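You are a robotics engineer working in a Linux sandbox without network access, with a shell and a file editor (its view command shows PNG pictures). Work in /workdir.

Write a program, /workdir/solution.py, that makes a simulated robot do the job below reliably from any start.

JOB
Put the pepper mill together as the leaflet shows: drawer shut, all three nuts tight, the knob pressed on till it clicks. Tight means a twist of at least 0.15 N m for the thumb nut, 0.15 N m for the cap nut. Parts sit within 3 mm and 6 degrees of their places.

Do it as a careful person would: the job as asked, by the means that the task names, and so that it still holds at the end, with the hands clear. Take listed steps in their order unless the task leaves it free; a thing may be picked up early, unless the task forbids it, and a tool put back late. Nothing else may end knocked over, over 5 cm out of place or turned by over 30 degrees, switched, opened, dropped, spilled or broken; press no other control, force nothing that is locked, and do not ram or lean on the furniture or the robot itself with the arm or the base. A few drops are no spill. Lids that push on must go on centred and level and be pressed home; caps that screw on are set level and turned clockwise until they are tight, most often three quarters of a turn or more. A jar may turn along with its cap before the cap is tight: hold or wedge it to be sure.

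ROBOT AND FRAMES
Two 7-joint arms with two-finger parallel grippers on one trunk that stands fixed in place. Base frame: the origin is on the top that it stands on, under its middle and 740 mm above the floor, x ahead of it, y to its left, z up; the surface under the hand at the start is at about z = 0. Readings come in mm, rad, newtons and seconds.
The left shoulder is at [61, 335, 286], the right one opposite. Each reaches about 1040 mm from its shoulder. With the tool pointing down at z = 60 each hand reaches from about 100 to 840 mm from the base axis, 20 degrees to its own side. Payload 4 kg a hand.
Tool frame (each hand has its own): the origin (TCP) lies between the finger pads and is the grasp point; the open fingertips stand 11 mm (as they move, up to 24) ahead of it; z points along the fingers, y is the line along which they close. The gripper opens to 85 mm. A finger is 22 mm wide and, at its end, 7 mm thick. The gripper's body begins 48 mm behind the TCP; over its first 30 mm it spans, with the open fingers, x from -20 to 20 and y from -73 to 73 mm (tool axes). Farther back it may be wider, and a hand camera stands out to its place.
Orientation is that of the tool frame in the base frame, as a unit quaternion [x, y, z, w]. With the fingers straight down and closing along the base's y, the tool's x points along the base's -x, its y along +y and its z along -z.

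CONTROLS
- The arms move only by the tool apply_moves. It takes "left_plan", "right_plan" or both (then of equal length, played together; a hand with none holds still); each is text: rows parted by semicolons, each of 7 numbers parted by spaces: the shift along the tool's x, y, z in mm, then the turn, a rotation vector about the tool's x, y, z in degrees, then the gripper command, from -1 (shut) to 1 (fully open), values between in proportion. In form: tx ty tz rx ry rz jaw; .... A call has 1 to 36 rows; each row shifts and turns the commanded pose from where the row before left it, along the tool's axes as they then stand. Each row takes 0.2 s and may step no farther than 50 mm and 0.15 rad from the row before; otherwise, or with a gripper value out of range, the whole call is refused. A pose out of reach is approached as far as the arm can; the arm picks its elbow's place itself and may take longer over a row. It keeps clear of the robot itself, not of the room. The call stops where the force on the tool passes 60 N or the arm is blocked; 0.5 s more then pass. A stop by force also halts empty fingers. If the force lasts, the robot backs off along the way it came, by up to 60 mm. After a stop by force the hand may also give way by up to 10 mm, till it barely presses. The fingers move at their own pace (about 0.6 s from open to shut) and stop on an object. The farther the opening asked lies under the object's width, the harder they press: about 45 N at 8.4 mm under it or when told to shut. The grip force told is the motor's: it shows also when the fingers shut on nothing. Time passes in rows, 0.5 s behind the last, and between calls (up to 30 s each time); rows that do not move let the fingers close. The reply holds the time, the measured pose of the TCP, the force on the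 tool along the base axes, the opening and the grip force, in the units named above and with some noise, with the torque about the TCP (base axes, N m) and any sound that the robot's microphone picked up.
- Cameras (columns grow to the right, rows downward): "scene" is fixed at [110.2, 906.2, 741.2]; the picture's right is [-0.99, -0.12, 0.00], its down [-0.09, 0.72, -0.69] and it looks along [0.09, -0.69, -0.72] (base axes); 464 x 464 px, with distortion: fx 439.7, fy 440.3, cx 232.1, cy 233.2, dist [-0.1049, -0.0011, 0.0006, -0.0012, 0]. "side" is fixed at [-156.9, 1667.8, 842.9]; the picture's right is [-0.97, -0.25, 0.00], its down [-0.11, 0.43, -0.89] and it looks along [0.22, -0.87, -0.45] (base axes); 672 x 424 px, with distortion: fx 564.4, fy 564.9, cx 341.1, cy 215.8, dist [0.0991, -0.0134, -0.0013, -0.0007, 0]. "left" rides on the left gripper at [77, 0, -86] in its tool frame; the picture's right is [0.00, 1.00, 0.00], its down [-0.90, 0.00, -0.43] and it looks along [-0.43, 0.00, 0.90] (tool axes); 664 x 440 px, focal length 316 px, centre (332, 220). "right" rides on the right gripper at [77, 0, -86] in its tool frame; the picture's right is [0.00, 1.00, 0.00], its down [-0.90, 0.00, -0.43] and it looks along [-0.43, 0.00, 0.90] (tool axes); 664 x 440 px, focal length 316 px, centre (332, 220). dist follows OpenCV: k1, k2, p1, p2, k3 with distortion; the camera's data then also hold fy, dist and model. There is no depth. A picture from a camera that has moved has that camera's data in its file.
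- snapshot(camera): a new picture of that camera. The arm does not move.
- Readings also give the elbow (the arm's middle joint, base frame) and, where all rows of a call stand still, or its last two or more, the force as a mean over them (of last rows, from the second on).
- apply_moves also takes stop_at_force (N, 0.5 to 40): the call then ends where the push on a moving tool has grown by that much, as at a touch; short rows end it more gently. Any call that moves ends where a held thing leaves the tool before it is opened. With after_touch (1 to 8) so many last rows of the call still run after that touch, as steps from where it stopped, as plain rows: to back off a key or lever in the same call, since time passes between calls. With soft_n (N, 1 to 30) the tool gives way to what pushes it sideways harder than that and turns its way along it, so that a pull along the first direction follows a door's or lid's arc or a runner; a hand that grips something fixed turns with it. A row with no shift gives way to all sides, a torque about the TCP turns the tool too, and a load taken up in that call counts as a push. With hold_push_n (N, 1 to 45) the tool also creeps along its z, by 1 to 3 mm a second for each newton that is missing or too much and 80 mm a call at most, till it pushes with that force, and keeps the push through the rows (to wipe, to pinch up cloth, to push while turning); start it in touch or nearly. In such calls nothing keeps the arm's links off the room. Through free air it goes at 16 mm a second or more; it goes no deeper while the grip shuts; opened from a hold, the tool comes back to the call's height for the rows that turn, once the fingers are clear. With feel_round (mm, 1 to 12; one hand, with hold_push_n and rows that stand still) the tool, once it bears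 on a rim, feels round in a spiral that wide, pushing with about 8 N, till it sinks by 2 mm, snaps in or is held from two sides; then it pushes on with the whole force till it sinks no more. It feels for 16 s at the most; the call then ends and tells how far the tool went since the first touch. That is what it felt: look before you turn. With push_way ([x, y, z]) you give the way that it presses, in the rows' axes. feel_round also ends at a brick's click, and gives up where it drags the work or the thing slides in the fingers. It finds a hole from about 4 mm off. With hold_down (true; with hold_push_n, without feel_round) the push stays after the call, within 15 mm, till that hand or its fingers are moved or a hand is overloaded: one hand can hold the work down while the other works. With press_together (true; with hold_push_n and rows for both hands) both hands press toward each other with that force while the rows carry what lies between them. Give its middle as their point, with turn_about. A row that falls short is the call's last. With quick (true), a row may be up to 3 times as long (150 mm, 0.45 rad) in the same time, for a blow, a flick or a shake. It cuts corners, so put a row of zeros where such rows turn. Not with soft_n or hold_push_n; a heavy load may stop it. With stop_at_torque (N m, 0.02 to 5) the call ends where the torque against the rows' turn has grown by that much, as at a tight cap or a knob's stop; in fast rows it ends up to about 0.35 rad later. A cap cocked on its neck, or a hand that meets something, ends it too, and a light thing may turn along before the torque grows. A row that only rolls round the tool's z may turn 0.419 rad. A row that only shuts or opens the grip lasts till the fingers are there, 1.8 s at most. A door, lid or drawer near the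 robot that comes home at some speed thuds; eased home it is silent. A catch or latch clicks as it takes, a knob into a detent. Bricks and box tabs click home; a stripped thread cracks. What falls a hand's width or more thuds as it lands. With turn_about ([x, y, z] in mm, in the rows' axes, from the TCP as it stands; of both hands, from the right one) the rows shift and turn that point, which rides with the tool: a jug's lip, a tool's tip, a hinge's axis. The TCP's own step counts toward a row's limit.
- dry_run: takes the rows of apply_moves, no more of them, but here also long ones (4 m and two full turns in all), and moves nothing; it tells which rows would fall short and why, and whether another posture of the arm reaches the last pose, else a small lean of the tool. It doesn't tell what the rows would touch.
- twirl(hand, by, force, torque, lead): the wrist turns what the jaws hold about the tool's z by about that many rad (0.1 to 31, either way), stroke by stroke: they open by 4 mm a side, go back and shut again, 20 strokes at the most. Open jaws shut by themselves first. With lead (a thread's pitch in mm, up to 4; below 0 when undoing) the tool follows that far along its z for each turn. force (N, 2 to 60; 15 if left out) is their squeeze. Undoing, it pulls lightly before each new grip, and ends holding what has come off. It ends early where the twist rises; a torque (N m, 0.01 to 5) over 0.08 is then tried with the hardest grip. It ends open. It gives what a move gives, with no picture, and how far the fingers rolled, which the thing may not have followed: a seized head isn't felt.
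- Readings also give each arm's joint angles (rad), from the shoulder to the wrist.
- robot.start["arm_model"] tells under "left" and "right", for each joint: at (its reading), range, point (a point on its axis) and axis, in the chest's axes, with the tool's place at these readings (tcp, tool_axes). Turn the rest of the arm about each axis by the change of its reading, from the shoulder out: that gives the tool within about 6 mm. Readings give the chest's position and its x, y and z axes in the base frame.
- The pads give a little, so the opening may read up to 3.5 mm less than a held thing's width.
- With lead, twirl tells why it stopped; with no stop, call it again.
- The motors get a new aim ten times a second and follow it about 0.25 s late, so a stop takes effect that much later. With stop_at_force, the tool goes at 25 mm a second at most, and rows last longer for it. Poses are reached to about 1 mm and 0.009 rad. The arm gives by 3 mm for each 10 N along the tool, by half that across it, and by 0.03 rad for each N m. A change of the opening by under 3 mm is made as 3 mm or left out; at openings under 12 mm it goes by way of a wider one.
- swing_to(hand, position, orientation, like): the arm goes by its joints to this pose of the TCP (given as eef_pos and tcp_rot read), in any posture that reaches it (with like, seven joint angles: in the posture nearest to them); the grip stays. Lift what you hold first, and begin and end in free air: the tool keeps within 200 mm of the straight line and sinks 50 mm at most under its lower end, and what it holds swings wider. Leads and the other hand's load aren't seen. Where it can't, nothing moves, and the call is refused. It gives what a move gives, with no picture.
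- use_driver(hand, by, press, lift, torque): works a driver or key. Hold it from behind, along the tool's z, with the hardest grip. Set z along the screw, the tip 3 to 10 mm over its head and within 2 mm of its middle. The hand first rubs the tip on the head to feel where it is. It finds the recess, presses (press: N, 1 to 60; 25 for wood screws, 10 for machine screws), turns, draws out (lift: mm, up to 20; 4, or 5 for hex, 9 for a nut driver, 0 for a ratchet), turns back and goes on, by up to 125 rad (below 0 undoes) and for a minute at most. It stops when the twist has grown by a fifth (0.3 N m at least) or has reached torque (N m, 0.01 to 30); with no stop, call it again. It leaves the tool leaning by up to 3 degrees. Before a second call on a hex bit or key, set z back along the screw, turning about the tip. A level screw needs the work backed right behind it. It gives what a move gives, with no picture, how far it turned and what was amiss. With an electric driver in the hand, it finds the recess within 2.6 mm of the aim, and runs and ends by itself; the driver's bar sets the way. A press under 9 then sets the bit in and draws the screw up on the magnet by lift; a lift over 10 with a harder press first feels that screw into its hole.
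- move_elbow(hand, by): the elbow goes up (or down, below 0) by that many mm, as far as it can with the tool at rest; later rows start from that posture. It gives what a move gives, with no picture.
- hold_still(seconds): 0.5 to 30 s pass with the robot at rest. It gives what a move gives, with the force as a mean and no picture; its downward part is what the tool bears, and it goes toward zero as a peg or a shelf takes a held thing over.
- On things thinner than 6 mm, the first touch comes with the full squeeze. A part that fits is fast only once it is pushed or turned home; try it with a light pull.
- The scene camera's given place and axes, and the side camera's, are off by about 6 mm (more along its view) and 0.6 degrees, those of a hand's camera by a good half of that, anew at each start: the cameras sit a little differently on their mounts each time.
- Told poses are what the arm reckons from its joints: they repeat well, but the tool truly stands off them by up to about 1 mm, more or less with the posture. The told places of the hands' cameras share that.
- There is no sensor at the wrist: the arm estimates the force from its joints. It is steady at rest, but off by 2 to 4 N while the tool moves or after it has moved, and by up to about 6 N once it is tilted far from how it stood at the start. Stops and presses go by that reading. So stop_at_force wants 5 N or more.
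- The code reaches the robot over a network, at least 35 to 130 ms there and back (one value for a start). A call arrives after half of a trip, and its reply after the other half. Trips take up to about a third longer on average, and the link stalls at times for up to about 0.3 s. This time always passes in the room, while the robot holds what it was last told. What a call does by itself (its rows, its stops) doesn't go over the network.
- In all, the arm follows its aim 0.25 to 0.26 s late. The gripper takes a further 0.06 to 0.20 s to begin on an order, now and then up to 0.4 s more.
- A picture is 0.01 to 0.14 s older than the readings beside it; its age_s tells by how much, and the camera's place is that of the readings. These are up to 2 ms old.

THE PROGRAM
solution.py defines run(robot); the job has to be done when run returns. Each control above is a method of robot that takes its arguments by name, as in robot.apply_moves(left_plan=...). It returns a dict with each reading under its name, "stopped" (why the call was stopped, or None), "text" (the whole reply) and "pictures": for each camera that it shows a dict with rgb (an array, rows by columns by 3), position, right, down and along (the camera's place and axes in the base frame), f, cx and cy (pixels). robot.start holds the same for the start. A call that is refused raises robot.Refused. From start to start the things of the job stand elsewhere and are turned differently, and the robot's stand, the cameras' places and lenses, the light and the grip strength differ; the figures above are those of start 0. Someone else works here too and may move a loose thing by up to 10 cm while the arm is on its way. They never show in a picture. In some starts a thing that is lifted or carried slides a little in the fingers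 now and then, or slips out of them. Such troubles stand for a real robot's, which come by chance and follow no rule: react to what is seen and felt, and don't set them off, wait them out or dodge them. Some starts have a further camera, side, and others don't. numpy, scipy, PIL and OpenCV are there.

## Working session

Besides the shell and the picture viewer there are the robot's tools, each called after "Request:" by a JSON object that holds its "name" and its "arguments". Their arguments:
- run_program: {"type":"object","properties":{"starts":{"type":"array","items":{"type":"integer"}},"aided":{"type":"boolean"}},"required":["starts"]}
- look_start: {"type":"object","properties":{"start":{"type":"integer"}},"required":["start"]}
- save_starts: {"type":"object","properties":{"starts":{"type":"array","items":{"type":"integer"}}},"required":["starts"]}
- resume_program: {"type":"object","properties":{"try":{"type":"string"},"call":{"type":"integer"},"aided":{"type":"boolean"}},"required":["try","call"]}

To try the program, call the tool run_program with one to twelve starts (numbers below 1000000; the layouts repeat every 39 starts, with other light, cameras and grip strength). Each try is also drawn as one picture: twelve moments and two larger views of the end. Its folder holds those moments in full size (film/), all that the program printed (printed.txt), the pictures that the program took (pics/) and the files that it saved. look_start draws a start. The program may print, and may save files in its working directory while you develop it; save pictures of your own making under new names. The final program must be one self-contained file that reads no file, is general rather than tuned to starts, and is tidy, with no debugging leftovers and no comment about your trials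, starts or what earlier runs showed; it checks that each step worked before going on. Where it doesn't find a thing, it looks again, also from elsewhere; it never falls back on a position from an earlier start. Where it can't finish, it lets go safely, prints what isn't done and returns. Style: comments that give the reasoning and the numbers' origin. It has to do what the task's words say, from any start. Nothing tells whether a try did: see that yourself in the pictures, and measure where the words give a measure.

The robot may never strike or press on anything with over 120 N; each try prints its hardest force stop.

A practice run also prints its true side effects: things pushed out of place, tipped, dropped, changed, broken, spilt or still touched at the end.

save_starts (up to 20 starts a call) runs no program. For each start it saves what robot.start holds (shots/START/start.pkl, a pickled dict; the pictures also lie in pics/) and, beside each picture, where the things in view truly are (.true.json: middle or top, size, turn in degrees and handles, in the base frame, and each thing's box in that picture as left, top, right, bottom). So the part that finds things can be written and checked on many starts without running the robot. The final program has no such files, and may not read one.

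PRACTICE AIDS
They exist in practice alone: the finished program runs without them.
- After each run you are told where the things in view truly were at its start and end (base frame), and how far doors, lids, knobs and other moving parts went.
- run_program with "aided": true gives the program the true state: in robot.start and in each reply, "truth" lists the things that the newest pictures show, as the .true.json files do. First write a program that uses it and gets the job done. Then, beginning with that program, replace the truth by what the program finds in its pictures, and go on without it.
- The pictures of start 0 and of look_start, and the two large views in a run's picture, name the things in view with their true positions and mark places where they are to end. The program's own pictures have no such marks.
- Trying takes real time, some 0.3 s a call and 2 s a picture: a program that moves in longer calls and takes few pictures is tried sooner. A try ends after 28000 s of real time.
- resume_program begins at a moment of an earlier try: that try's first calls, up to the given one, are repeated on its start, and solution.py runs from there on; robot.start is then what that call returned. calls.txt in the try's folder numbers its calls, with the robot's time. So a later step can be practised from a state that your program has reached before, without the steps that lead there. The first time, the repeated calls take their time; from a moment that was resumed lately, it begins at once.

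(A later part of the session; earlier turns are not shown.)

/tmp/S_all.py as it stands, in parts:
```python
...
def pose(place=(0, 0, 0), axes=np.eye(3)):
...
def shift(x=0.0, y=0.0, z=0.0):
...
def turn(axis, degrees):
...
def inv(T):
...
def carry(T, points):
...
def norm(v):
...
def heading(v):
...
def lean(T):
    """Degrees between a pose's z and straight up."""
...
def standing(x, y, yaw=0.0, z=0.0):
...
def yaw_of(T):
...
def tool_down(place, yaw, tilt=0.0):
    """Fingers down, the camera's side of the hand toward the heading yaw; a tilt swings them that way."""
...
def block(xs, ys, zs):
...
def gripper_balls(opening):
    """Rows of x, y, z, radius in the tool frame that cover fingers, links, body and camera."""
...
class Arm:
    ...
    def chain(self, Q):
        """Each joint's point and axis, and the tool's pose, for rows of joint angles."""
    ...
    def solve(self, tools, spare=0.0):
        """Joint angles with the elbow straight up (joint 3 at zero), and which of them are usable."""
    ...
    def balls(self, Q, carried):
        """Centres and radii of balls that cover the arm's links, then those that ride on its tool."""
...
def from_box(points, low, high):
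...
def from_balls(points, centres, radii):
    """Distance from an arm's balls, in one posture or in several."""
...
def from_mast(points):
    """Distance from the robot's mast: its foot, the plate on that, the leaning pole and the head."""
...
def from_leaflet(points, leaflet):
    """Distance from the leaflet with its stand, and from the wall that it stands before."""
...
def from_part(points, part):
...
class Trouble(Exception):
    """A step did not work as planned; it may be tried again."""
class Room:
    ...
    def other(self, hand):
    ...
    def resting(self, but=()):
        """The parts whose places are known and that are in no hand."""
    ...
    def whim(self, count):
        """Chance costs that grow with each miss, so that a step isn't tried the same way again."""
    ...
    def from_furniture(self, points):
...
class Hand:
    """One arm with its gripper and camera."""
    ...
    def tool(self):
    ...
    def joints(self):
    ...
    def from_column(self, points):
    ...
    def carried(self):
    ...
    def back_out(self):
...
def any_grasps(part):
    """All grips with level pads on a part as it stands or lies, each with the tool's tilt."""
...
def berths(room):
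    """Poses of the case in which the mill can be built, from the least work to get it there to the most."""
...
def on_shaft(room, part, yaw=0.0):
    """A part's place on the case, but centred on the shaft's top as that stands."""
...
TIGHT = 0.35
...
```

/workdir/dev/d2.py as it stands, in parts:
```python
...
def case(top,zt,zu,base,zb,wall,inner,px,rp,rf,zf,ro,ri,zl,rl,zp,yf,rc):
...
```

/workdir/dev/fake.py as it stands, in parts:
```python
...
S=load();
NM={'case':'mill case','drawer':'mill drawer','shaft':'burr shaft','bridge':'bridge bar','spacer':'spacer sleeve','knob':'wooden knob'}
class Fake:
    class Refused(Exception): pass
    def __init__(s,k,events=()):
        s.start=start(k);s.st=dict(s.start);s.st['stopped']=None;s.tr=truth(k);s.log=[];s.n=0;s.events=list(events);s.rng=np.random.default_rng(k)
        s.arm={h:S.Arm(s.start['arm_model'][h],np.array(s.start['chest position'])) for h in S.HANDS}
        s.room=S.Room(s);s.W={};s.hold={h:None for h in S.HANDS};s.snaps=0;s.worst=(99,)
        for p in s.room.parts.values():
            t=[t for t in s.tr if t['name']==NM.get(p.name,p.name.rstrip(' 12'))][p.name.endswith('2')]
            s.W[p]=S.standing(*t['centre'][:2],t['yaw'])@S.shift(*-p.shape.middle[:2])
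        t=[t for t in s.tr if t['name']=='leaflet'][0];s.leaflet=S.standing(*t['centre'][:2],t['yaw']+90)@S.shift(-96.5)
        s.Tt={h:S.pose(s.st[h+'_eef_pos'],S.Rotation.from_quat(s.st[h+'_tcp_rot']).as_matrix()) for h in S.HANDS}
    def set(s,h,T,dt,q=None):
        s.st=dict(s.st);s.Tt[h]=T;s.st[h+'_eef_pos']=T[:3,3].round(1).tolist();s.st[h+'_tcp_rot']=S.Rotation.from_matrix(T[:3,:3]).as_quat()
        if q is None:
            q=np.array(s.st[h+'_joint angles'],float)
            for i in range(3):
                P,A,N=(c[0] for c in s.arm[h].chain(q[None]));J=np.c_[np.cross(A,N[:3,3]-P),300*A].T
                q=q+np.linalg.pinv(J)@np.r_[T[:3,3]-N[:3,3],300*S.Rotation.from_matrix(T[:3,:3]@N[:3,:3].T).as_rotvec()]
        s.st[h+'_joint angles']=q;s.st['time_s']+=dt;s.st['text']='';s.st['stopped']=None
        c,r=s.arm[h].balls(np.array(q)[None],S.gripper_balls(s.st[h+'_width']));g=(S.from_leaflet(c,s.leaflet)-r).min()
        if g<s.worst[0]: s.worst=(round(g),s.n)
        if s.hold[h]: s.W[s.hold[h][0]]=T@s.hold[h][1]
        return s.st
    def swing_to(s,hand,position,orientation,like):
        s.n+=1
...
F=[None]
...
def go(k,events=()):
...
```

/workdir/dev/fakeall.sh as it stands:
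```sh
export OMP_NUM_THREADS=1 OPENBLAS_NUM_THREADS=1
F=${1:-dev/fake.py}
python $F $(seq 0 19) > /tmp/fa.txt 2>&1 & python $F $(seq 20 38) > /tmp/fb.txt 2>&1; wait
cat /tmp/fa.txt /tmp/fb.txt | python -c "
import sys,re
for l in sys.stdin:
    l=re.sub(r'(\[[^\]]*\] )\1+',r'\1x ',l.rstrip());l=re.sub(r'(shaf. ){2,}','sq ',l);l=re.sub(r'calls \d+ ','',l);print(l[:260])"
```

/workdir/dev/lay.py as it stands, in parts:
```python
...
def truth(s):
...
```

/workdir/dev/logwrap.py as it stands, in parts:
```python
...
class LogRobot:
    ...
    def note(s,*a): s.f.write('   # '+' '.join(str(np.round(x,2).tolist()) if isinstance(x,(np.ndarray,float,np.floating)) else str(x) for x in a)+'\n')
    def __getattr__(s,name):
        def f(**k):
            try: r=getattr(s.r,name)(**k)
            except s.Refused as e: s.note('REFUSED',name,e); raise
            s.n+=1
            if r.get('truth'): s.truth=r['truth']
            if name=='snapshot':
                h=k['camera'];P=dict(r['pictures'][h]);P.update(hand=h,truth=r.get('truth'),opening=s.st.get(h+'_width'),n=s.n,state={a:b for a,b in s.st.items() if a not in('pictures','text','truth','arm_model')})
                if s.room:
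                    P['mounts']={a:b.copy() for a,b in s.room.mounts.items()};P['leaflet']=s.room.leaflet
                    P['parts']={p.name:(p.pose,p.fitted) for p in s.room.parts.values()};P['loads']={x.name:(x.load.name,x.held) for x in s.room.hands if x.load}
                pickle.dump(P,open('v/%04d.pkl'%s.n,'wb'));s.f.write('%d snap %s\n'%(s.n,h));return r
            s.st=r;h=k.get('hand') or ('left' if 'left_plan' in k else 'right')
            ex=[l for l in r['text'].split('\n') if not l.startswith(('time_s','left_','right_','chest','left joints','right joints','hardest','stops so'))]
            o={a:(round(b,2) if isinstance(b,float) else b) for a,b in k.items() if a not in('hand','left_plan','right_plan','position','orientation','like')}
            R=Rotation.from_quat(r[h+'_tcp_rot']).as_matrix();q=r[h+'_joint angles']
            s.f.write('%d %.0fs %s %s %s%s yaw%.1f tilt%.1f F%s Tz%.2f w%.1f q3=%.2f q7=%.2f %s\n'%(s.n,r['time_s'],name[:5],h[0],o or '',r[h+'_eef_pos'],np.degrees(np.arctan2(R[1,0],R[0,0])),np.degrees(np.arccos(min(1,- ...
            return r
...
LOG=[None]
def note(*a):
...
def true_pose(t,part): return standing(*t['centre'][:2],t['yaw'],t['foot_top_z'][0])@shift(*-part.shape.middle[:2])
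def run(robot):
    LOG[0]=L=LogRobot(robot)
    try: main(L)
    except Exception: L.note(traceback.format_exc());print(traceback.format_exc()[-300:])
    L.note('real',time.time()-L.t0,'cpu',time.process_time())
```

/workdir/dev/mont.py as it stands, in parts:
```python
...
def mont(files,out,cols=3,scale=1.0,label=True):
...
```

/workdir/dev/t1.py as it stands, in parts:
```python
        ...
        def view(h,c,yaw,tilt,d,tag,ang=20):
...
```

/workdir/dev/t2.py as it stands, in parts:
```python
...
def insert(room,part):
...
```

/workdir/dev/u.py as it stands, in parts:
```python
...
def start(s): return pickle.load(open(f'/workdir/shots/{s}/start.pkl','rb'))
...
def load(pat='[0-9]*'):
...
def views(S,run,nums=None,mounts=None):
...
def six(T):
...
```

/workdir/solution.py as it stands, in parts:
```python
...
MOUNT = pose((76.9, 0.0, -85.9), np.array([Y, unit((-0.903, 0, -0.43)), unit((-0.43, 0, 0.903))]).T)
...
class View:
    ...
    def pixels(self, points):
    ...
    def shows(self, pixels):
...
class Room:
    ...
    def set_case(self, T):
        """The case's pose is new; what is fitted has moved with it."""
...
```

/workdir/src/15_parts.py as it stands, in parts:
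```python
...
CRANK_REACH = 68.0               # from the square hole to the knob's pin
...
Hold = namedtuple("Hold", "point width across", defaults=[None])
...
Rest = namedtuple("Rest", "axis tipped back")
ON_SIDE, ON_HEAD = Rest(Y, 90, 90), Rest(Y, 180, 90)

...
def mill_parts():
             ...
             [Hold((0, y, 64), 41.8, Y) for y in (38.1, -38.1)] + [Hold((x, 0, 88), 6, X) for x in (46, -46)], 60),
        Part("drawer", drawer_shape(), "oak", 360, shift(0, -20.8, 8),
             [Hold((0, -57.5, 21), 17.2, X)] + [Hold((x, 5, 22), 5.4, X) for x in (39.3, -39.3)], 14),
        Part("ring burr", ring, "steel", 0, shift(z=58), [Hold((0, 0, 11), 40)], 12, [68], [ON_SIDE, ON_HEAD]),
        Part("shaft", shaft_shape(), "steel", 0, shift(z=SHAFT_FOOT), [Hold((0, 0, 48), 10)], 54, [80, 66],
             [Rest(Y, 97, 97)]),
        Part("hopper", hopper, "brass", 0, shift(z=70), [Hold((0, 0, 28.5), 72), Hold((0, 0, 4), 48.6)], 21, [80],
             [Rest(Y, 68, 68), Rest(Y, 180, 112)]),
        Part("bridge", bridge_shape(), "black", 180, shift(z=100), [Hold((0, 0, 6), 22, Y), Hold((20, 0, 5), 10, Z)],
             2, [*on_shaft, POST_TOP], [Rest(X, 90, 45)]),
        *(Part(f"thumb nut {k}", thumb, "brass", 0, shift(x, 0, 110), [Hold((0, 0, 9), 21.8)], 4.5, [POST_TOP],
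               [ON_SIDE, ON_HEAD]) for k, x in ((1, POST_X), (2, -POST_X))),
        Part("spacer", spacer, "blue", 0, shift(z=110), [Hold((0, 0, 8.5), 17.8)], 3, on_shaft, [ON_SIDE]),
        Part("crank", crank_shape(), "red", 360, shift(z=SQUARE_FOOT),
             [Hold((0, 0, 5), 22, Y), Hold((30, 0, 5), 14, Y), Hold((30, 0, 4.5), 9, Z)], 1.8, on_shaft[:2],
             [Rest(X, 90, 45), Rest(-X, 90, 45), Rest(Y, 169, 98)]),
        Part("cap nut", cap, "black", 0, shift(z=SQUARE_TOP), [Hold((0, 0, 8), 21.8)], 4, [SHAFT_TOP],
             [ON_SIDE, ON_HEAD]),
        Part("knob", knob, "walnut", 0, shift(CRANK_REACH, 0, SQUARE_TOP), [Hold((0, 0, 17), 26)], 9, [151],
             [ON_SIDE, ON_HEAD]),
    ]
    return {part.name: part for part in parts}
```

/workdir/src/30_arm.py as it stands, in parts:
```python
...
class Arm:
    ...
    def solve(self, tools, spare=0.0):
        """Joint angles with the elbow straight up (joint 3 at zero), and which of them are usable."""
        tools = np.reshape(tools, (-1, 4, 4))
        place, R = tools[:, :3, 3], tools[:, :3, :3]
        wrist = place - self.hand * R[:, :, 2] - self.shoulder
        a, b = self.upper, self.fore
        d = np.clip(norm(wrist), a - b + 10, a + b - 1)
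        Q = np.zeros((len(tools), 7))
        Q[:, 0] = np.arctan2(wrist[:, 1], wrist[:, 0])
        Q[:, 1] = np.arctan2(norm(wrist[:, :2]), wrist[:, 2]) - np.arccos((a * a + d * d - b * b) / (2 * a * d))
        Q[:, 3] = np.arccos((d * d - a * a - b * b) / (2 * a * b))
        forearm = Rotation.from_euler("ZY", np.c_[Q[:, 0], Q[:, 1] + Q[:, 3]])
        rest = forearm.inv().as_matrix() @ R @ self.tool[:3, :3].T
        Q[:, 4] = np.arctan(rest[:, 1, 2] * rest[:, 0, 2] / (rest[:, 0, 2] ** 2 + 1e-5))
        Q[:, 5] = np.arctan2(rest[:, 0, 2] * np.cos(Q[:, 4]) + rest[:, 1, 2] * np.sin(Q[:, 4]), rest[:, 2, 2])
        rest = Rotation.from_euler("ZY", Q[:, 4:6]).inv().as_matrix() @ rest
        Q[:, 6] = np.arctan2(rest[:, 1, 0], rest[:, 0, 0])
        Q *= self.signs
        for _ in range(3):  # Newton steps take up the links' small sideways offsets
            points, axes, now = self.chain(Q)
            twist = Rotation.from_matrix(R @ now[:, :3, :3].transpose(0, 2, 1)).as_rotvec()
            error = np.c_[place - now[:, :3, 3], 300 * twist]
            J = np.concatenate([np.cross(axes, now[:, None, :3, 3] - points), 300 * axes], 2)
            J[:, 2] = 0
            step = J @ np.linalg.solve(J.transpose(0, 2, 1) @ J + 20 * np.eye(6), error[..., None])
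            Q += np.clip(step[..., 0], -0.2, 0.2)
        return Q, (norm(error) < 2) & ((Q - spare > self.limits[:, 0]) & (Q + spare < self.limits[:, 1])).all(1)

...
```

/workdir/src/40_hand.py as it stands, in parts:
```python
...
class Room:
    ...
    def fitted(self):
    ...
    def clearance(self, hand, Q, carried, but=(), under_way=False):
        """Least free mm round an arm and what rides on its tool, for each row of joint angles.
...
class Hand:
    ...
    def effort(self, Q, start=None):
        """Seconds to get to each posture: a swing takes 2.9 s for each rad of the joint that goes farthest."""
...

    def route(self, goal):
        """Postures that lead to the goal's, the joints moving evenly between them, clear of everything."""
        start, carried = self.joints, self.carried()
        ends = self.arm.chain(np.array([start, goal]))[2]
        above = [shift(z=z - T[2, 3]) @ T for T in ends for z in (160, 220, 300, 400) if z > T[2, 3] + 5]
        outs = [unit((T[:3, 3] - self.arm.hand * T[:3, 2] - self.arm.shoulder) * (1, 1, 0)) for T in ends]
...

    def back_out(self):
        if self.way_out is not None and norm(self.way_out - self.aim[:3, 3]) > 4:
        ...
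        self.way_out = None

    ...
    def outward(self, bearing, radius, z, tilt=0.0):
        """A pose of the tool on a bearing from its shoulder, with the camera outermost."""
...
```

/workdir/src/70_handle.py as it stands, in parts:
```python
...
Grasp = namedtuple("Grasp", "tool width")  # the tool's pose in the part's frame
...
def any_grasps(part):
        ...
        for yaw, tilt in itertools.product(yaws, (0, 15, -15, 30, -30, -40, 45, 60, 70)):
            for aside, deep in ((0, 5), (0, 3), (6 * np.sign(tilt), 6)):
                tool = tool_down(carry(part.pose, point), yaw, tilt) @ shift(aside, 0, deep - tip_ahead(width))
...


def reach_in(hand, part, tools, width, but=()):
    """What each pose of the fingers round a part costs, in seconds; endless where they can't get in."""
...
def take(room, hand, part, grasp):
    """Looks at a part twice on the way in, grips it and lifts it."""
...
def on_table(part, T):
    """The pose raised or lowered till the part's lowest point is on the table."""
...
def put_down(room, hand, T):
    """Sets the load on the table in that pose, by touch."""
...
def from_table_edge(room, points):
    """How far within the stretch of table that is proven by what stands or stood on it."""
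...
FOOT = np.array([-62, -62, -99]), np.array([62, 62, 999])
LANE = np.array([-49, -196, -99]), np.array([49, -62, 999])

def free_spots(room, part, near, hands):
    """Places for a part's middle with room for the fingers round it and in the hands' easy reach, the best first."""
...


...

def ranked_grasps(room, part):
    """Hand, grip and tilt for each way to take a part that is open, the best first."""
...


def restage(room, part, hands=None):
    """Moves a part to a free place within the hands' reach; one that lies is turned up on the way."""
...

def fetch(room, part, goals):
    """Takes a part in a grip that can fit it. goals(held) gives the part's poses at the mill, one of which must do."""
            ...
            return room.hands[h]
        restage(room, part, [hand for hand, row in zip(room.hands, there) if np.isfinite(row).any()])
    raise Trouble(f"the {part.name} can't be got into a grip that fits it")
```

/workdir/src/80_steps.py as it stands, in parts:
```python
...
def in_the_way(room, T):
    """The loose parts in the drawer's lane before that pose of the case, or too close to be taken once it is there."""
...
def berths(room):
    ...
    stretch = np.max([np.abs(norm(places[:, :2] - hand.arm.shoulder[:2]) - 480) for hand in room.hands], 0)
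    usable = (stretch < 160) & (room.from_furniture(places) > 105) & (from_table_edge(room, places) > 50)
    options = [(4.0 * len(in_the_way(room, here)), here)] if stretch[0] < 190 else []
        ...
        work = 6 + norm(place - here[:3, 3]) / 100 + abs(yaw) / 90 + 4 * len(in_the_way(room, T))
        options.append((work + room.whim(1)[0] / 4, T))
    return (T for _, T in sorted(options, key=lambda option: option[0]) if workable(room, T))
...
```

```bash
cd /workdir && python - <<'E'
p='/workdir/src/70_handle.py';s=open(p).read()
a=s.index('def free_spots');b=s.index('def ranked_grasps')
s=s[:a]+'''def elbow_room(room, part, points):
    """Free mm round points where a part might be set down, the mill's own place kept free too."""
    gaps = [from_part(points, p) - 15 * (p is room.case) for p in room.resting([part])]
    if room.berth is not None:
        local = carry(inv(room.berth), points)
        gaps += [from_box(local, *FOOT) - 30] + [from_box(local, *LANE)] * (part.name != "drawer")
    return np.min(gaps + [room.from_furniture(points) - 10], 0)


def free_places(room, part, attitude, near, takers):
    """Poses on the table, leaning as the attitude does, from which the part can be taken again; and their costs.

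    takers: the pairs of a hand and a grip that it is meant for; without a grip, easy reach is enough.
    """
    attitude = on_table(part, pose(axes=attitude[:3, :3]) @ pose(-part.shape.middle))
    grid = block(np.arange(50, 700, 25), np.arange(-600, 601, 25), [5])
    least = (part.shape.high - part.shape.middle)[:2].min()
    grid = grid[(elbow_room(room, part, grid) > least + 18) & (from_table_edge(room, grid) > least - 15)]
    poses = np.reshape([standing(x, y, yaw) @ attitude for x, y, _ in grid for yaw in range(0, 360, 30)], (-1, 4, 4))
    corners = block(*np.linspace(part.shape.low, part.shape.high, 3).T)
    gaps = elbow_room(room, part, corners @ poses[:, :3, :3].transpose(0, 2, 1) + poses[:, None, :3, 3]).min(1)
    costs = norm(poses[:, :2, 3] - near[:2]) / 50 + 0.15 * np.maximum(50 - gaps, 0) + room.whim(len(poses))
    easy = {hand: np.abs(norm(poses[:, :2, 3] - hand.arm.shoulder[:2]) - 490) < 190 for hand, _ in takers}
    order = [k for k in np.argsort(costs) if gaps[k] > 18 and any(near_enough[k] for near_enough in easy.values())]
    poses, costs = poses[order[:1200]], costs[order[:1200]]
    if len(poses) and takers[0][1] is not None:
        costs += np.min([reach_in(hand, part, poses @ grasp.tool, grasp.width) for hand, grasp in takers], 0) / 2
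    return poses[np.isfinite(costs)], costs[np.isfinite(costs)]


def place_for(hand, part, grasp, poses, costs):
    """The best of these poses to which the hand can bring the part in that grip, if any."""
    costs = costs + reach_in(hand, part, poses @ grasp.tool, grasp.width)
    return poses[costs.argmin()] if np.isfinite(costs).any() else None


'''+s[b:]
a=s.index('def restage');b=s.index('def fetch')
s=s[:a]+'''def restage(room, part, takers=()):
    """Moves a part to a free place where the takers can get at it; one that lies is turned up on the way."""
    rest = min([UPRIGHT, *part.rests], key=lambda r: abs(r.tipped - lean(part.pose)))
    if rest is not UPRIGHT or not part.symmetry or not takers:
        takers = [(hand, None) for hand in dict(takers) or room.hands]
    for hand, grasp, tilt in ranked_grasps(room, part):
        for after in {tilt + rest.back, tilt - rest.back}:
            attitude = tool_down((0, 0, 0), 0, after) @ inv(grasp.tool)
            if -45 < after < 78 and abs(lean(attitude) - rest.tipped + rest.back) < 6:
                T = place_for(hand, part, grasp, *free_places(room, part, attitude, part.pose[:3, 3], takers))
                if T is not None:
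                    take(room, hand, part, grasp)
                    return put_down(room, hand, T)
    raise Trouble(f"no way to move the {part.name}")


def unload(room, hand):
    """Sets down what a hand still holds after a miss, to take it afresh."""
    part = hand.load
    hand.back_out()
    now = hand.aim @ hand.held
    rest = min([UPRIGHT, *part.rests], key=lambda r: lean(now @ turn(r.axis, -r.tipped)))
    places = free_places(room, part, turn(rest.axis, rest.tipped), now[:3, 3], [(hand, None)])
    T = place_for(hand, part, Grasp(inv(hand.held), hand.gripped), *places)
    put_down(room, hand, part.pose if T is None else T)


'''+s[b:]
s=s.replace('''[hand for hand, row in zip(room.hands, there) if np.isfinite(row).any()])''','''[(room.hands[h], grasps[k]) for h, k in np.argwhere(np.isfinite(there))])''')
open(p,'w').write(s)
p='/workdir/src/15_parts.py';s=open(p).read()
s=s.replace("ON_SIDE, ON_HEAD = Rest(Y, 90, 90), Rest(Y, 180, 90)","UPRIGHT, ON_SIDE, ON_HEAD = Rest(Y, 0, 0), Rest(Y, 90, 90), Rest(Y, 180, 90)")
open(p,'w').write(s)
E
bash dev/fakeall.sh | grep '\['
```

```text
0 err 428.1 t1036 snaps 95 cpu 11 wall (36, 26) bridL caseL drawL ringL shafL hoppL bridL thumL thumL40 thumR spacL sq cranL cap L [fit_cap: no clear way for the right hand] x [Not done: cap nut, knob]
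3 err 487.8 t984 snaps 79 cpu 7 wall (31, 180) caseL drawR ringR shafL hoppR15 hoppL bridL thumL thumR spacL sq [fit_crank: no way to move the crank] sq [fit_crank: no way to move the crank] sq [fit_crank: no way to move the crank] sq [fit_crank: no way to mov
4 err 491.6 t272 snaps 38 cpu 3 wall (31, 117) cranR drawR ringL shafL hoppR [stack: no way to move the bridge] x [Not done: bridge, thumb nut 1, thumb nut 2, spacer, crank, cap nut, knob]
5 err 398.1 t317 snaps 41 cpu 6 wall (84, 103) hoppL drawR drawL ringR shafR hoppL [stack: no way to move the bridge] x [Not done: bridge, thumb nut 1, thumb nut 2, spacer, crank, cap nut, knob]
7 err 1.4 t1346 snaps 103 cpu 6 wall (56, 325) drawR caseR drawR ringR15 ringL shafR hoppR bridR thumR thumL spacL shafR cranR cap R30 [fit_cap: no clear way for the left hand] x cap L cranR knobR
8 err 1.4 t1282 snaps 103 cpu 8 wall (24, 218) ringR drawL ringR shafR [stack: no clear way for the right hand] x hoppR15 hoppR bridL thumL thumL15 thumL spacL sq cranR cap R30 cap R cranR knobL
19 err 536.2 t38 snaps 5 cpu 5 wall (53, 5) [make_room: no place where the drawer can go into the case] x [Not done: drawer, ring burr, shaft, hopper, bridge, thumb nut 1, thumb nut 2, spacer, crank, cap nut, knob]
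27 err 310.1 t978 snaps 88 cpu 11 wall (19, 149) bridL drawL ringL shafL hoppR bridL thumR thumL spacR sq cranR cap R [fit_cap: no clear way for the left hand] x [Not done: cap nut, knob]
30 err 1.4 t1358 snaps 119 cpu 11 wall (34, 183) hoppL spacL drawR ringR shafR hoppL bridL thumL thumL30 thumL15 thumL15 thumL15 [thumb_nuts: the thumb nut 2 can't be got into a grip that fits it] thumL15 thumL15 thumL spacR sq cranR cap R cranL knobL
31 err 452.0 t1029 snaps 87 cpu 7 wall (28, 306) drawL15 caseL drawR drawL ringR15 ringL shafL hoppL bridL thumL thumL spacR sq [fit_crank: no way to move the crank] shafL [fit_crank: no way to move the crank] sq [fit_crank: no way to move the crank] shafL [fi
37 err 652.3 t149 snaps 16 cpu 2 wall (46, 14) hoppR drawL [slide_drawer: no clear way for the left hand] x [Not done: drawer, ring burr, shaft, hopper, bridge, thumb nut 1, thumb nut 2, spacer, crank, cap nut, knob]
```

```bash
cd /workdir && cat > dev/why.py <<'E'
from fake import *
import fake
def why(room,hand,q,carried,but=()):
    c,r=hand.arm.balls(np.array(q)[None],carried);c=c[0];o=room.other(hand)
    D={'mast':S.from_mast(c)-10,'leaf':S.from_leaflet(c,room.leaflet)-10,'ocol':o.from_column(c)-10,'col':np.where(np.arange(len(c))<9,999,hand.from_column(c)-10)}
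    for k in D: D[k][:14]-=10
    D['table']=c[:,2];D['arm']=S.from_balls(c,*o.arm.balls(o.joints[None],o.carried()))
    for p in room.resting(but): D[p.name]=S.from_part(c,p)-1
    return sorted((round((d-r).min()),k,int((d-r).argmin())) for k,d in D.items())[:2]
class Stop(BaseException): pass
route=S.Hand.route
def r2(s,goal):
    try: return route(s,goal)
    except S.Trouble:
        print('route',s.name,s.joints,s.tool[:3,3],why(s.room,s,s.joints,s.carried()),'->',goal,s.arm.chain(goal[None])[2][0][:3,3],why(s.room,s,goal,s.carried()),s.opening);raise Stop
S.Hand.route=r2
rs=S.restage
def rs2(room,part,takers=()):
    try: return rs(room,part,takers)
    except S.Trouble:
        print('restage',part.name,six(part.pose),len(S.ranked_grasps(room,part)));tell(room,part);raise Stop
def tell(room,part):
    out=[]
    for h in room.hands:
        for g,t in S.any_grasps(part):
            Q,u=h.arm.solve([part.pose@g.tool,part.pose@g.tool@S.shift(z=-40)],.04)
            if u.all(): out.append((min(why(room,h,q,S.gripper_balls(g.width+16),[part])[0] for q in Q),h.name,t,g.width))
    print(len(out),sorted(out)[::-1][:4])
S.restage=rs2
if __name__=='__main__':
  for k in sys.argv[1:]:
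    try: print(k,end=' ');go(int(k))
    except Stop: pass
    S.Room=S.Hand.__init__.__globals__['Room'] if isinstance(S.Room,type) else type(F[0].room)
E
OMP_NUM_THREADS=1 python dev/why.py 0 3 4 5 7 8 27 31 37 2>&1 | cut -c1-400
```

```text
0 route right [-0.79 -0.17  0.    1.65  0.    1.66  0.31] [ 229.8 -499.7  420. ] [(166, 'mast', 6), (189, 'col', 28)] -> [ 0.3   1.04  0.    1.96  1.46 -1.38 -0.15] [402.2   92.43 136.08] [(22, 'crank', 31), (37, 'leaf', 13)] 34.0
3 restage crank [ 134.5  -460.16    0.      0.      0.    -43.  ] 0
49 [((0, 'table', 32), 'right', -15, 14), ((-1, 'table', 32), 'right', -30, 22), ((-2, 'table', 32), 'right', -30, 22), ((-2, 'table', 32), 'right', -30, 14)]
4 restage bridge [-104.  -51.    0.    0.    0.  109.] 0
50 [((-1, 'table', 32), 'left', -30, 22), ((-3, 'table', 32), 'left', -30, 22), ((-3, 'mast', 38), 'left', -30, 22), ((-4, 'mast', 45), 'left', 30, 22)]
5 restage bridge [ 480. -162.    0.    0.    0.  -92.] 0
79 [((-3, 'case', 38), 'left', -15, 22), ((-3, 'case', 25), 'left', 15, 22), ((-4, 'case', 39), 'left', -15, 22), ((-4, 'case', 38), 'left', -15, 22)]
7 route left [-0.79 -0.17  0.    1.65  0.    1.66 -0.  ] [229.5 499.8 420. ] [(166, 'mast', 6), (195, 'col', 27)] -> [ 1.36  1.04  0.    0.74  0.    1.37 -0.14] [ 199.97 -325.    128.02] [(15, 'ocol', 26), (57, 'arm', 11)] 37.7995
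8 route right [ 1.08  0.68 -0.    1.16 -0.    1.3   1.34] [324.  172.  218.3] [(61, 'shaft', 16), (92, 'case', 14)] -> [ 1.75  0.79  0.    1.33 -0.09  1.27 -0.32] [-57.69 148.09 118.03] [(19, 'arm', 11), (37, 'mast', 8)] 64.6
27 route left [-0.79 -0.17  0.    1.65  0.    1.66 -0.31] [229.7 499.6 420. ] [(166, 'mast', 6), (189, 'col', 28)] -> [2.64 1.25 0.   2.35 0.74 1.19 2.84] [135.28 152.37 127.23] [(24, 'crank', 18), (40, 'col', 39)] 34.0
31 restage crank [ 158.39 -344.12    0.      0.      0.   -101.  ] 0
60 [((-3, 'ocol', 39), 'left', -40, 22), ((-3, 'ocol', 26), 'left', 45, 22), ((-4, 'table', 15), 'left', 45, 22), ((-5, 'table', 32), 'left', -40, 22)]
37 route left [ 1.05  0.37  0.    2.39 -0.    0.39 -1.01] [193.5  95.   78.2] [(9, 'mast', 71), (40, 'table', 73)] -> [ 1.21  0.43  0.    1.76 -0.    0.96 -1.26] [210.37 -74.45 178.2 ] [(17, 'mast', 148), (46, 'case', 32)] 17.2
```

```bash
cd /workdir && python - <<'E'
p='/workdir/src/70_handle.py';s=open(p).read()
s=s.replace("for aside, deep in ((0, 5), (0, 3), (6 * np.sign(tilt), 6)):","for aside, deep in ((0, 5), (0, 2.5), (7 * np.sign(tilt), 5), (7 * np.sign(tilt), 1.5)):")
s=s.replace('''    if rest is not UPRIGHT or not part.symmetry or not takers:''','''    if rest is not UPRIGHT or not takers:''')
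s=s.replace('''for h, k in np.argwhere(np.isfinite(there))])''','''for h, k in np.argwhere(np.isfinite(there))
                             if part.symmetry or k % 6 == 0])''')
s=s.replace('''    raise Trouble(f"no way to move the {part.name}")
''','''    loose = [p for p in room.resting([part, room.case, *room.fitted()]) if norm((p.pose - part.pose)[:3, 3]) < 180]
    if not (neighbours and loose):
        raise Trouble(f"no way to move the {part.name}")
    restage(room, loose[np.argmin([norm((p.pose - part.pose)[:3, 3]) for p in loose] + 20 * room.whim(len(loose)))],
            neighbours=False)
''').replace("def restage(room, part, takers=()):","def restage(room, part, takers=(), neighbours=True):")
open(p,'w').write(s)
p='/workdir/src/15_parts.py';s=open(p).read()
s=s.replace('''shift(z=100), [Hold((0, 0, 6), 22, Y), Hold((20, 0, 5), 10, Z)],
             2,''','''shift(z=100),
             [Hold((x, 0, 6), 22, Y) for x in (0, 45, -45)] + [Hold((20, 0, 5), 10, Z)],
             2,''')
s=s.replace('''[Hold((0, 0, 5), 22, Y), Hold((30, 0, 5), 14, Y), Hold((30, 0, 4.5), 9, Z)], 1.8, on_shaft[:2],
             [''','''[Hold((0, 0, 5), 22, Y), Hold((35, 0, 5), 14, Y), Hold((35, 0, 4.5), 9, Z), Hold((CRANK_REACH, 0, 17), 6)],
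             1.8, on_shaft[:2], [''')
open(p,'w').write(s)
p='/workdir/src/30_arm.py';s=open(p).read()
s=s.replace('''        Q[:, 4] = np.arctan(rest[:, 1, 2] * rest[:, 0, 2] / (rest[:, 0, 2] ** 2 + 1e-5))
''','''        # The wrist bends forward, unless the forearm would have to roll more than 2.5 rad for that.
        Q[:, 4] = np.arctan2(rest[:, 1, 2], rest[:, 0, 2])
        Q[:, 4] -= np.pi * np.trunc(Q[:, 4] / 2.5)
''')
open(p,'w').write(s)
p='/workdir/src/40_hand.py';s=open(p).read()
a=s.index('    def route(');b=s.index('    def back_out')
s=s[:a]+'''    def stations(self, start, goal, more):
        """Postures to go by: over both ends, drawn in toward the shoulder, and so many more at random."""
        ends = self.arm.chain(np.array([start, goal]))[2]
        above = [shift(z=z - T[2, 3]) @ T for T in ends for z in (160, 220, 300, 400) if z > T[2, 3] + 5]
        outs = [heading(T[:3, 3] - self.arm.hand * T[:3, 2] - self.arm.shoulder) for T in ends]
        drawn_in = [self.outward(out, radius, z) for out in outs for radius, z in ((270, 240), (250, 420), (420, 400))]
        Q, usable = self.arm.solve(above + drawn_in)
        Q[len(above):, 6] = np.repeat(np.linspace(start[6], goal[6], 4)[1:3], 3)
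        Q = np.r_[[start, goal], Q[usable]]
        chance = self.room.chance
        spread = chance.random((more, 1)) * (0.6, 0.5, 0, 0.5, 0.4, 0.4, 1.0)
        others = Q[chance.integers(2, size=more) * chance.integers(len(Q), size=more) | chance.integers(2, size=more)
                   & (np.arange(more) % 2)] + chance.normal(size=(more, 7)) * spread
        return np.r_[Q, np.clip(others, *self.arm.limits.T)]

    def route(self, goal, more=0):
        """Postures that lead to the goal's, the joints moving evenly between them, clear of everything."""
        nodes, carried = self.stations(self.joints, goal, more), self.carried()
        gaps = self.room.clearance(self, nodes, carried, under_way=True)
        spare = min(15.0, *(gaps[:2] - 1))  # 15 mm, or nearly as much as the ends themselves have
        queue, done = [(0.0, 0.0, [0])], set()
        while queue:
            _, spent, path = heapq.heappop(queue)
            here = path[-1]
            if here in done:
                continue
            if len(path) > 1:
                a, b = nodes[path[-2]], nodes[here]
                count = int(max(np.abs(b - a)[:6].max() / 0.025, abs(b[6] - a[6]) / 0.12)) + 2
                wanted = min([max(spare, 5) if more else 15] + [gaps[k] - 1 for k in (0, 1) if k in path[-2:]])
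                if self.room.clearance(self, np.linspace(a, b, count), carried, under_way=True).min() < wanted:
                    continue
            if here == 1:
                return nodes[path]
            done.add(here)
            for k, node in enumerate(nodes):
                if k not in done and gaps[k] > spare:
                    cost = spent + 0.8 + self.effort(node, nodes[here])
                    heapq.heappush(queue, (cost + self.effort(goal, node), cost, path + [k]))
        if more:
            raise Trouble(f"no clear way for the {self.name} hand")
        return self.route(goal, 120)

'''+s[b:]
s=s.replace('''        others = Q[chance.integers(2, size=more) * chance.integers(len(Q), size=more) | chance.integers(2, size=more)
                   & (np.arange(more) % 2)] + chance.normal(size=(more, 7)) * spread
''','''        others = Q[chance.integers(np.resize([2, len(Q)], more))] + chance.normal(size=(more, 7)) * spread
''')
open(p,'w').write(s)
p='/workdir/dev/why.py';s=open(p).read()
s=s.replace("def r2(s,goal):\n    try: return route(s,goal)","def r2(s,goal,more=0):\n    try: return route(s,goal,more)")
open(p,'w').write(s)
E
bash dev/fakeall.sh | grep -E '\[|Error'
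```

```text
19 err 536.2 t38 snaps 5 cpu 5 wall (53, 5) [make_room: no place where the drawer can go into the case] x [Not done: drawer, ring burr, shaft, hopper, bridge, thumb nut 1, thumb nut 2, spacer, crank, cap nut, knob]
```

```bash
cd /workdir && cat > /tmp/w.py <<'E'
import sys;sys.path.insert(0,'/workdir/dev')
from why import *
f=go(19);room=f.room;room.misses=0
print(six(room.case.pose),len(S.ranked_grasps(room,room.case)));tell(room,room.case)
places=S.block(np.arange(150, 520, 30), np.arange(-240, 241, 30), [0])
stretch = np.max([np.abs(S.norm(places[:, :2] - hand.arm.shoulder[:2]) - 480) for hand in room.hands], 0)
a,b,c=(stretch < 160),(room.from_furniture(places) > 105),(S.from_table_edge(room, places) > 50);print(a.sum(),(a&b).sum(),(a&b&c).sum(),places[a&b][:,:2].tolist(),S.from_table_edge(room, places[a&b]))
print([six(T)[[0,1,5]] for T in S.berths(room)][:10])
E
OMP_NUM_THREADS=1 python /tmp/w.py | cut -c1-700 | tail -n +2; python - <<'E'
import sys;sys.path.insert(0,'/workdir/dev')
from mont import mont
mont([f'/workdir/shots/{k}/pics/000_scene.png' for k in (19,4,8,31)],'/workdir/pics/m.png',4,0.9)
E
```

```text
[267. 134.   0.   0.   0.  38.] 284
356 [((87, 'table', 28), 'left', 0, 6), ((87, 'table', 19), 'left', 0, 6), ((87, 'table', 15), 'left', 0, 6), ((86, 'table', 32), 'right', -15, 6)]
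109 1 1 [[360.0, 210.0]] [121.69]
[]
```

View /workdir/pics/m.png

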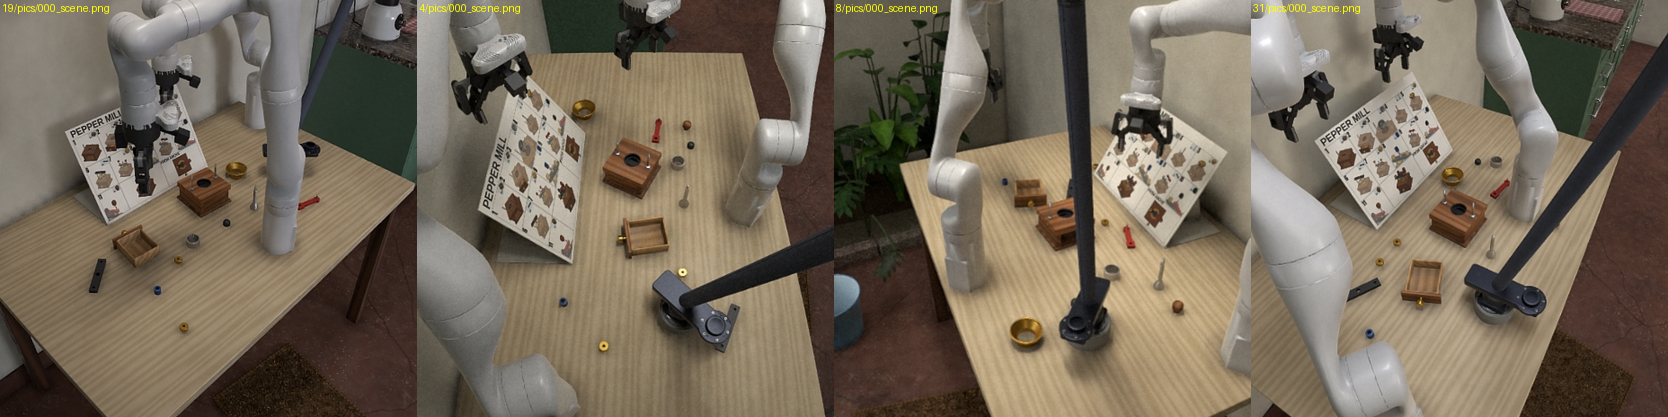

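```bash
cd /workdir && python - <<'E'
p='/workdir/src/80_steps.py';s=open(p).read()
a=s.index('    usable = (stretch < 160)');b=s.index('        options.append((work')
s=s[:a]+'''    free = room.from_furniture(places)
    usable = (stretch < 195) & (free > 85) & (from_table_edge(room, places) > 50)
    cramped = np.maximum(stretch - 150, 0) / 12 + np.maximum(120 - free, 0) / 20
    options = [(cramped[0] + 4 * len(in_the_way(room, here)), here)] if stretch[0] < 205 else []
    for k, yaw in itertools.product(np.flatnonzero(usable), range(-180, 180, 30)):
        T = standing(*places[k, :2], yaw_of(here) + yaw)
        work = 8 + cramped[k] + norm(places[k] - here[:3, 3]) / 100 + abs(yaw) / 90 + 4 * len(in_the_way(room, T))
'''+s[b:]
open(p,'w').write(s)
E
bash dev/fakeall.sh | sed -E 's/snaps [0-9]+ //; s/wall \([-0-9, ]+\) //; s/(ring|shaf|hopp|brid|thum|spac|cap |knob)[LR] //g; s/err 1.4 //'
```

```text
0 t1284 cpu 9 caseL drawL thumL40 sq cranL cranL cranL knobL
1 t1330 cpu 9 caseR15 drawR drawR sq cranR cranL knobL30 knobL
2 t1359 cpu 13 drawL thumL30 sq cranR cap R30 cranL cranL knobL30 knobL
3 t1343 cpu 10 caseL drawR hoppR15 sq cranR15 cranL cranL cranL knobR
4 t1293 cpu 17 cranR drawR bridL15 [stack: no clear way for the left hand] x thumL15 sq cranR cap R15 cranL knobR
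5 t1327 cpu 15 drawR drawL sq cranR cranR cranR knobR30 knobR
6 t1237 cpu 8 drawR drawL sq cranL cranL knobL
7 t1310 cpu 10 caseR drawL ringL15 sq cranR cap R30 cranR cranR knobR
8 t1284 cpu 16 drawL hoppR15 thumL15 sq cranR cap R30 cranR knobL
9 t1294 cpu 8 drawL drawL sq cranL cap R15 knobR
10 t1331 cpu 9 caseR drawL drawL ringL30 shafL30 sq cranL cranL knobL
11 t1267 cpu 8 caseL drawR drawR hoppR15 sq cranR cranR knobR
12 t1263 cpu 8 caseL drawL drawL sq cranR knobL15 knobL
13 t1230 cpu 7 drawL shafL15 sq cranR cranR knobL
14 t1259 cpu 6 drawR cranL cranL knobL
15 t1382 cpu 12 caseR drawL ringL15 hoppL15 sq cranR cap R30 cranR cranR knobR15 knobR
16 t1285 cpu 10 caseL drawR thumR15 thumR15 sq cranR cranL knobR
17 t1397 cpu 12 hoppR15 drawR drawL ringL15 sq cranL cap R15 cranL cranL knobL15 knobL
18 t1256 cpu 6 caseL drawL drawR sq cranR knobR
19 t1276 cpu 8 drawL caseL drawL sq cranR cranL cranL knobR
20 t1301 cpu 10 cranR drawL hoppR30 sq cranL cranR cranL knobL
21 t1282 cpu 9 drawL hoppR30 sq cranR knobL15 knobL
22 t1346 cpu 14 drawR hoppR30 sq cranR cranR cranR knobR15 knobR
23 t1320 cpu 10 caseR drawR ringR15 sq cranR cranL knobL15 knobL
24 t1287 cpu 11 drawL sq cranL cap L15 cranL cranL knobL
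25 t1242 cpu 8 caseR drawL drawL sq cranL knobR
26 t1271 cpu 11 cranL caseL drawL drawL sq cranL cranL knobR
27 t1242 cpu 23 drawL sq cranR cranR knobL
28 t1230 cpu 4 drawR sq cranR cranL knobL
29 t1282 cpu 7 caseL drawL drawL sq cranL knobL
30 t1241 cpu 9 drawR thumL30 sq cranR cranL knobL
31 t1451 cpu 12 drawL15 caseL drawR drawL ringR15 sq cranR30 cranL cap R15 cranL knobR40 knobL
32 t1333 cpu 9 hoppR15 drawR drawR ringL15 sq cranR cranR knobR
33 t1291 cpu 7 drawR sq cranR cranL knobL
34 t1349 cpu 9 caseR drawR ringR30 sq cranL cranL knobL15 knobL
35 t1298 cpu 7 caseR drawL sq cranR cap R30 cranR cranR knobR
36 t1206 cpu 5 caseR drawR sq cranL cranL knobL
37 t1318 cpu 15 drawL ringL15 sq cranL cranL cranL knobL
38 t1255 cpu 6 drawL sq cranL cranL knobL15 knobL
```

```bash
cd /workdir && python - <<'E'
p='/workdir/dev/logwrap.py';s=open(p).read()
s=s.replace("P['parts']={p.name:(p.pose,p.fitted) for p in s.room.parts.values()}","P['parts']={p.name:(p.pose,p.found,p.seat) for p in s.room.parts.values()};P['stack']=[f.name for f in traceback.extract_stack()[:-2] if f.name in globals()][2:];P['target']=target()")
s=s.replace("def run(robot):\n    LOG[0]=L=LogRobot(robot)\n    try: main(L)",'''NM={'case':'mill case','drawer':'mill drawer','shaft':'burr shaft','bridge':'bridge bar','spacer':'spacer sleeve','knob':'wooden knob'}
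def truth_of(part,near=None):
    c=[t for t in LOG[0].truth or [] if t['name']==NM.get(part.name,part.name.rstrip(' 12'))]
    near=part.pose if near is None else near
    return min(c,key=lambda t:0 if near is None else norm(np.array(t['centre'])-carry(near,part.shape.middle))) if c else None
def off_truth(part,T):
    t=truth_of(part,T)
    return (np.round(carry(T,part.shape.middle)-t['centre'],1),t['tilt']) if t else (np.zeros(3),None)
def target():
    import sys;f=sys._getframe()
    while f:
        for k in('part','nut'):
            if isinstance(f.f_locals.get(k),Part): return f.f_locals[k].name
        f=f.f_back
_Room,_run,_print,_attempt=Room,run,print,attempt
def Room(r): r.room=_Room(r);return r.room
NP=[0]
def print(*a):
    note('PRINT',*a);NP[0]+=1
    if NP[0]<4 or 'Not done' in str(a[0]): _print(*a)
def attempt(room,step,*a,**k): note('=====',step.__name__,*[getattr(x,'name',x) for x in a]);return _attempt(room,step,*a,**k)
def main(L): _run(L)
def run(robot):
    LOG[0]=L=LogRobot(robot)
    try: main(L)''')
open(p,'w').write(s)
E
cat > dev/t5.py <<'E'
def find_leaflet(room,views):
    t=[t for t in room.robot.start['truth'] if t['name']=='leaflet'][0];return standing(*t['centre'][:2],t['yaw']+90)@shift(-96.5)
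NS=[0]
def spot(room,view,parts):
    NS[0]+=1
    for p in parts:
        if p.name=='knob' and NS[0]<10:
            t=truth_of(p)
            if t: p.later=t
            continue
        c=[t for t in LOG[0].truth if t['name']==NM.get(p.name,p.name.rstrip(' 12'))]
        if p.name=='knob' and NS[0]==10: p.pose,p.found=true_pose(p.later,p),True;continue
        twin=[q for q in room.parts.values() if q is not p and q.shape is p.shape and q.found]
        c=[t for t in c if t['tilt']<5 and t['foot_top_z'][0]<3 and not any(norm(q.pose[:2,3]-t['centre'][:2])<10 for q in twin)]
        if p.found and any(norm(true_pose(t,p)[:3,3]-p.pose[:3,3])<6 for t in c): continue
        for t in c:
            if view.shows(view.pixels(np.array([t['centre']])))[0]:
                if p.pose is not None: note('SPOT',p.name,p.found,six(true_pose(t,p)),'was',six(p.pose))
                p.pose,p.found=true_pose(t,p),True
                if p is room.case: room.set_case(p.pose)
                break
SH=[]
_fit=fit
def fit(*a,**k):
    r=_fit(*a,**k);SH.append(round(r[1],2));return r
_sl,_sc,_sd,_sf,_fm=sight_loose,sight_case,sight_load,sight_fitted,fit_mount
def fit_mount(sh,T,views,r):
    T,s=_fm(sh,T,views,r);note('calib',six(inv(MOUNT)@views[0].mounts[views[0].hand]),six(T),np.array(s));return T,s
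def sight_loose(room,view,part):
    SH.clear()
    try: _sl(room,view,part)
    finally: note('loose',part.name,SH[:1],*off_truth(part,part.pose))
def sight_case(room,view):
    SH.clear();T=room.case.pose
    try: _sc(room,view)
    except Trouble:
        if norm(off_truth(room.case,T)[0])>5: raise
        note('OVERRULE case');room.case.found=True;room.set_case(T)
    s=room.parts['shaft'].seat;note('case',SH,'moved',six(inv(T)@room.case.pose)[[0,1,5]],off_truth(room.case,room.case.pose)[0],'' if s is None else s[:2,3])
def sight_load(hand,view):
    SH.clear();H=hand.held;ok=_sd(hand,view);d,tilt=off_truth(hand.load,view.tool@H)
    note('load',hand.load.name,ok,SH[0],max(SH[1:]),six(hand.held)[:3]-six(H)[:3],six(inv(H)@hand.held)[3:],'before',d,tilt,'after',off_truth(hand.load,view.tool@hand.held)[0])
    if not ok and norm(d)<1.8 and (tilt or 0)<3: note('OVERRULE load');hand.held=H;return True
    return ok
def sight_fitted(room,view,part,*a):
    SH.clear();r=_sf(room,view,part,*a);d,tilt=off_truth(part,part.pose)
    note('fitted',part.name,SH,None if r is None else six(inv(part.seat)@r),'true off',-d,tilt)
    if (r is None or not a and(norm((inv(part.seat)@r)[:3,3])>3 or lean(r)>8)) and norm(d)<3.2 and (tilt or 0)<7: note('OVERRULE fitted');return shift(z=-d[2])@part.seat
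    return r
def main(L):
    global TIGHT
    c=[t for t in L.truth if t['name']=='mill case'][0];TIGHT=(.25,.35,.5,.8)[int(c['centre'][0]+c['centre'][1])%4];note('TIGHT',TIGHT)
    _run(L)
E
cat src/*.py dev/logwrap.py dev/t5.py > solution.py; cd /tmp && mkdir -p fk && cd fk && cat > /workdir/dev/smoke.py <<'E'
# runs the built solution.py against the fake for a while, to catch errors in the dev wrappers
import sys;sys.path.insert(0,'/workdir/dev');sys.path.insert(0,'/workdir')
import fake,numpy as np,solution as M
f=fake.Fake(0);f.start['truth']=f.tr
f.snapshot=lambda camera:dict(truth=f.tr,pictures={camera:dict(rgb=f.start['pictures'][camera]['rgb'])})
M.run(f)
E
OMP_NUM_THREADS=1 python /workdir/dev/smoke.py; grep "#" log.txt | cut -c1-200 | head -30; python - <<'E'
import sys;sys.path.insert(0,'/workdir/dev')
from lay import truth
for k in (4, 8, 12, 19, 26, 27, 31, 1, 0, 15, 13, 36):
    c=[t for t in truth(k) if t['name']=='mill case'][0];print(k,(.25,.35,.5,.8)[int(c['centre'][0]+c['centre'][1])%4],end=' | ')
E
```

```text
make_room: the bridge is not where it was
make_room: the fingers did not close on the bridge as they should
make_room: the fingers did not close on the bridge as they should
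Not done: drawer, ring burr, shaft, hopper, bridge, thumb nut 1, thumb nut 2, spacer, crank, cap nut, knob
   # TIGHT 0.8
   # ===== first_look
   # ===== make_room
   # SPOT bridge False [396.0, 92.0, 0.0, 0.0, 0.0, 119.0] was [396.0, 92.0, 0.0, 0.0, 0.0, 119.0]
   # loose bridge [0.05] [0.0, 0.0, 0.0] 0
   # SPOT bridge False [396.0, 92.0, 0.0, 0.0, 0.0, 119.0] was [396.0, 92.0, 0.0, 0.0, 0.0, 119.0]
   # loose bridge [0.08] [0.0, 0.0, 0.0] 0
   # load bridge True 0.05 0.08 [0.26, -0.11, 0.03] [0.01, 0.01, -0.03] before [-71.0, -217.0, 40.0] 0 after [-70.8, -217.2, 40.0]
   # loose bridge [0.08] [-71.0, -217.0, 0.0] 0
   # PRINT make_room: the bridge is not where it was
   # SPOT bridge False [396.0, 92.0, 0.0, 0.0, 0.0, 119.0] was [325.0, -125.0, 0.0, 0.0, 0.0, 120.0]
   # SPOT bridge False [396.0, 92.0, 0.0, 0.0, 0.0, 119.0] was [396.0, 92.0, 0.0, 0.0, 0.0, 119.0]
   # loose bridge [0.06] [0.0, 0.0, 0.0] 0
   # SPOT bridge False [396.0, 92.0, 0.0, 0.0, 0.0, 119.0] was [396.0, 92.0, 0.0, 0.0, 0.0, 119.0]
   # loose bridge [0.11] [0.0, 0.0, 0.0] 0
   # PRINT make_room: the fingers did not close on the bridge as they should
   # SPOT bridge False [396.0, 92.0, 0.0, 0.0, 0.0, 119.0] was [396.0, 92.0, 0.0, 0.0, 0.0, 119.0]
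   # SPOT bridge False [396.0, 92.0, 0.0, 0.0, 0.0, 119.0] was [396.0, 92.0, 0.0, 0.0, 0.0, 119.0]
   # loose bridge [0.05] [0.0, 0.0, 0.0] 0
   # SPOT bridge False [396.0, 92.0, 0.0, 0.0, 0.0, 119.0] was [396.0, 92.0, 0.0, 0.0, 0.0, 119.0]
   # loose bridge [0.07] [0.0, 0.0, 0.0] 0
   # PRINT make_room: the fingers did not close on the bridge as they should
   # SPOT bridge False [396.0, 92.0, 0.0, 0.0, 0.0, 119.0] was [396.0, 92.0, 0.0, 0.0, 0.0, 119.0]
   # SPOT bridge False [396.0, 92.0, 0.0, 0.0, 0.0, 119.0] was [396.0, 92.0, 0.0, 0.0, 0.0, 119.0]
   # loose bridge [0.06] [0.0, 0.0, 0.0] 0
   # SPOT bridge False [396.0, 92.0, 0.0, 0.0, 0.0, 119.0] was [396.0, 92.0, 0.0, 0.0, 0.0, 119.0]
   # loose bridge [0.11] [0.0, 0.0, 0.0] 0
   # PRINT make_room: the fingers did not close on the bridge as they should
   # SPOT bridge False [396.0, 92.0, 0.0, 0.0, 0.0, 119.0] was [396.0, 92.0, 0.0, 0.0, 0.0, 119.0]
   # SPOT bridge False [396.0, 92.0, 0.0, 0.0, 0.0, 119.0] was [396.0, 92.0, 0.0, 0.0, 0.0, 119.0]
4 0.8 | 8 0.25 | 12 0.5 | 19 0.35 | 26 0.35 | 27 0.35 | 31 0.25 | 1 0.8 | 0 0.8 | 15 0.25 | 13 0.5 | 36 0.8 | 
```

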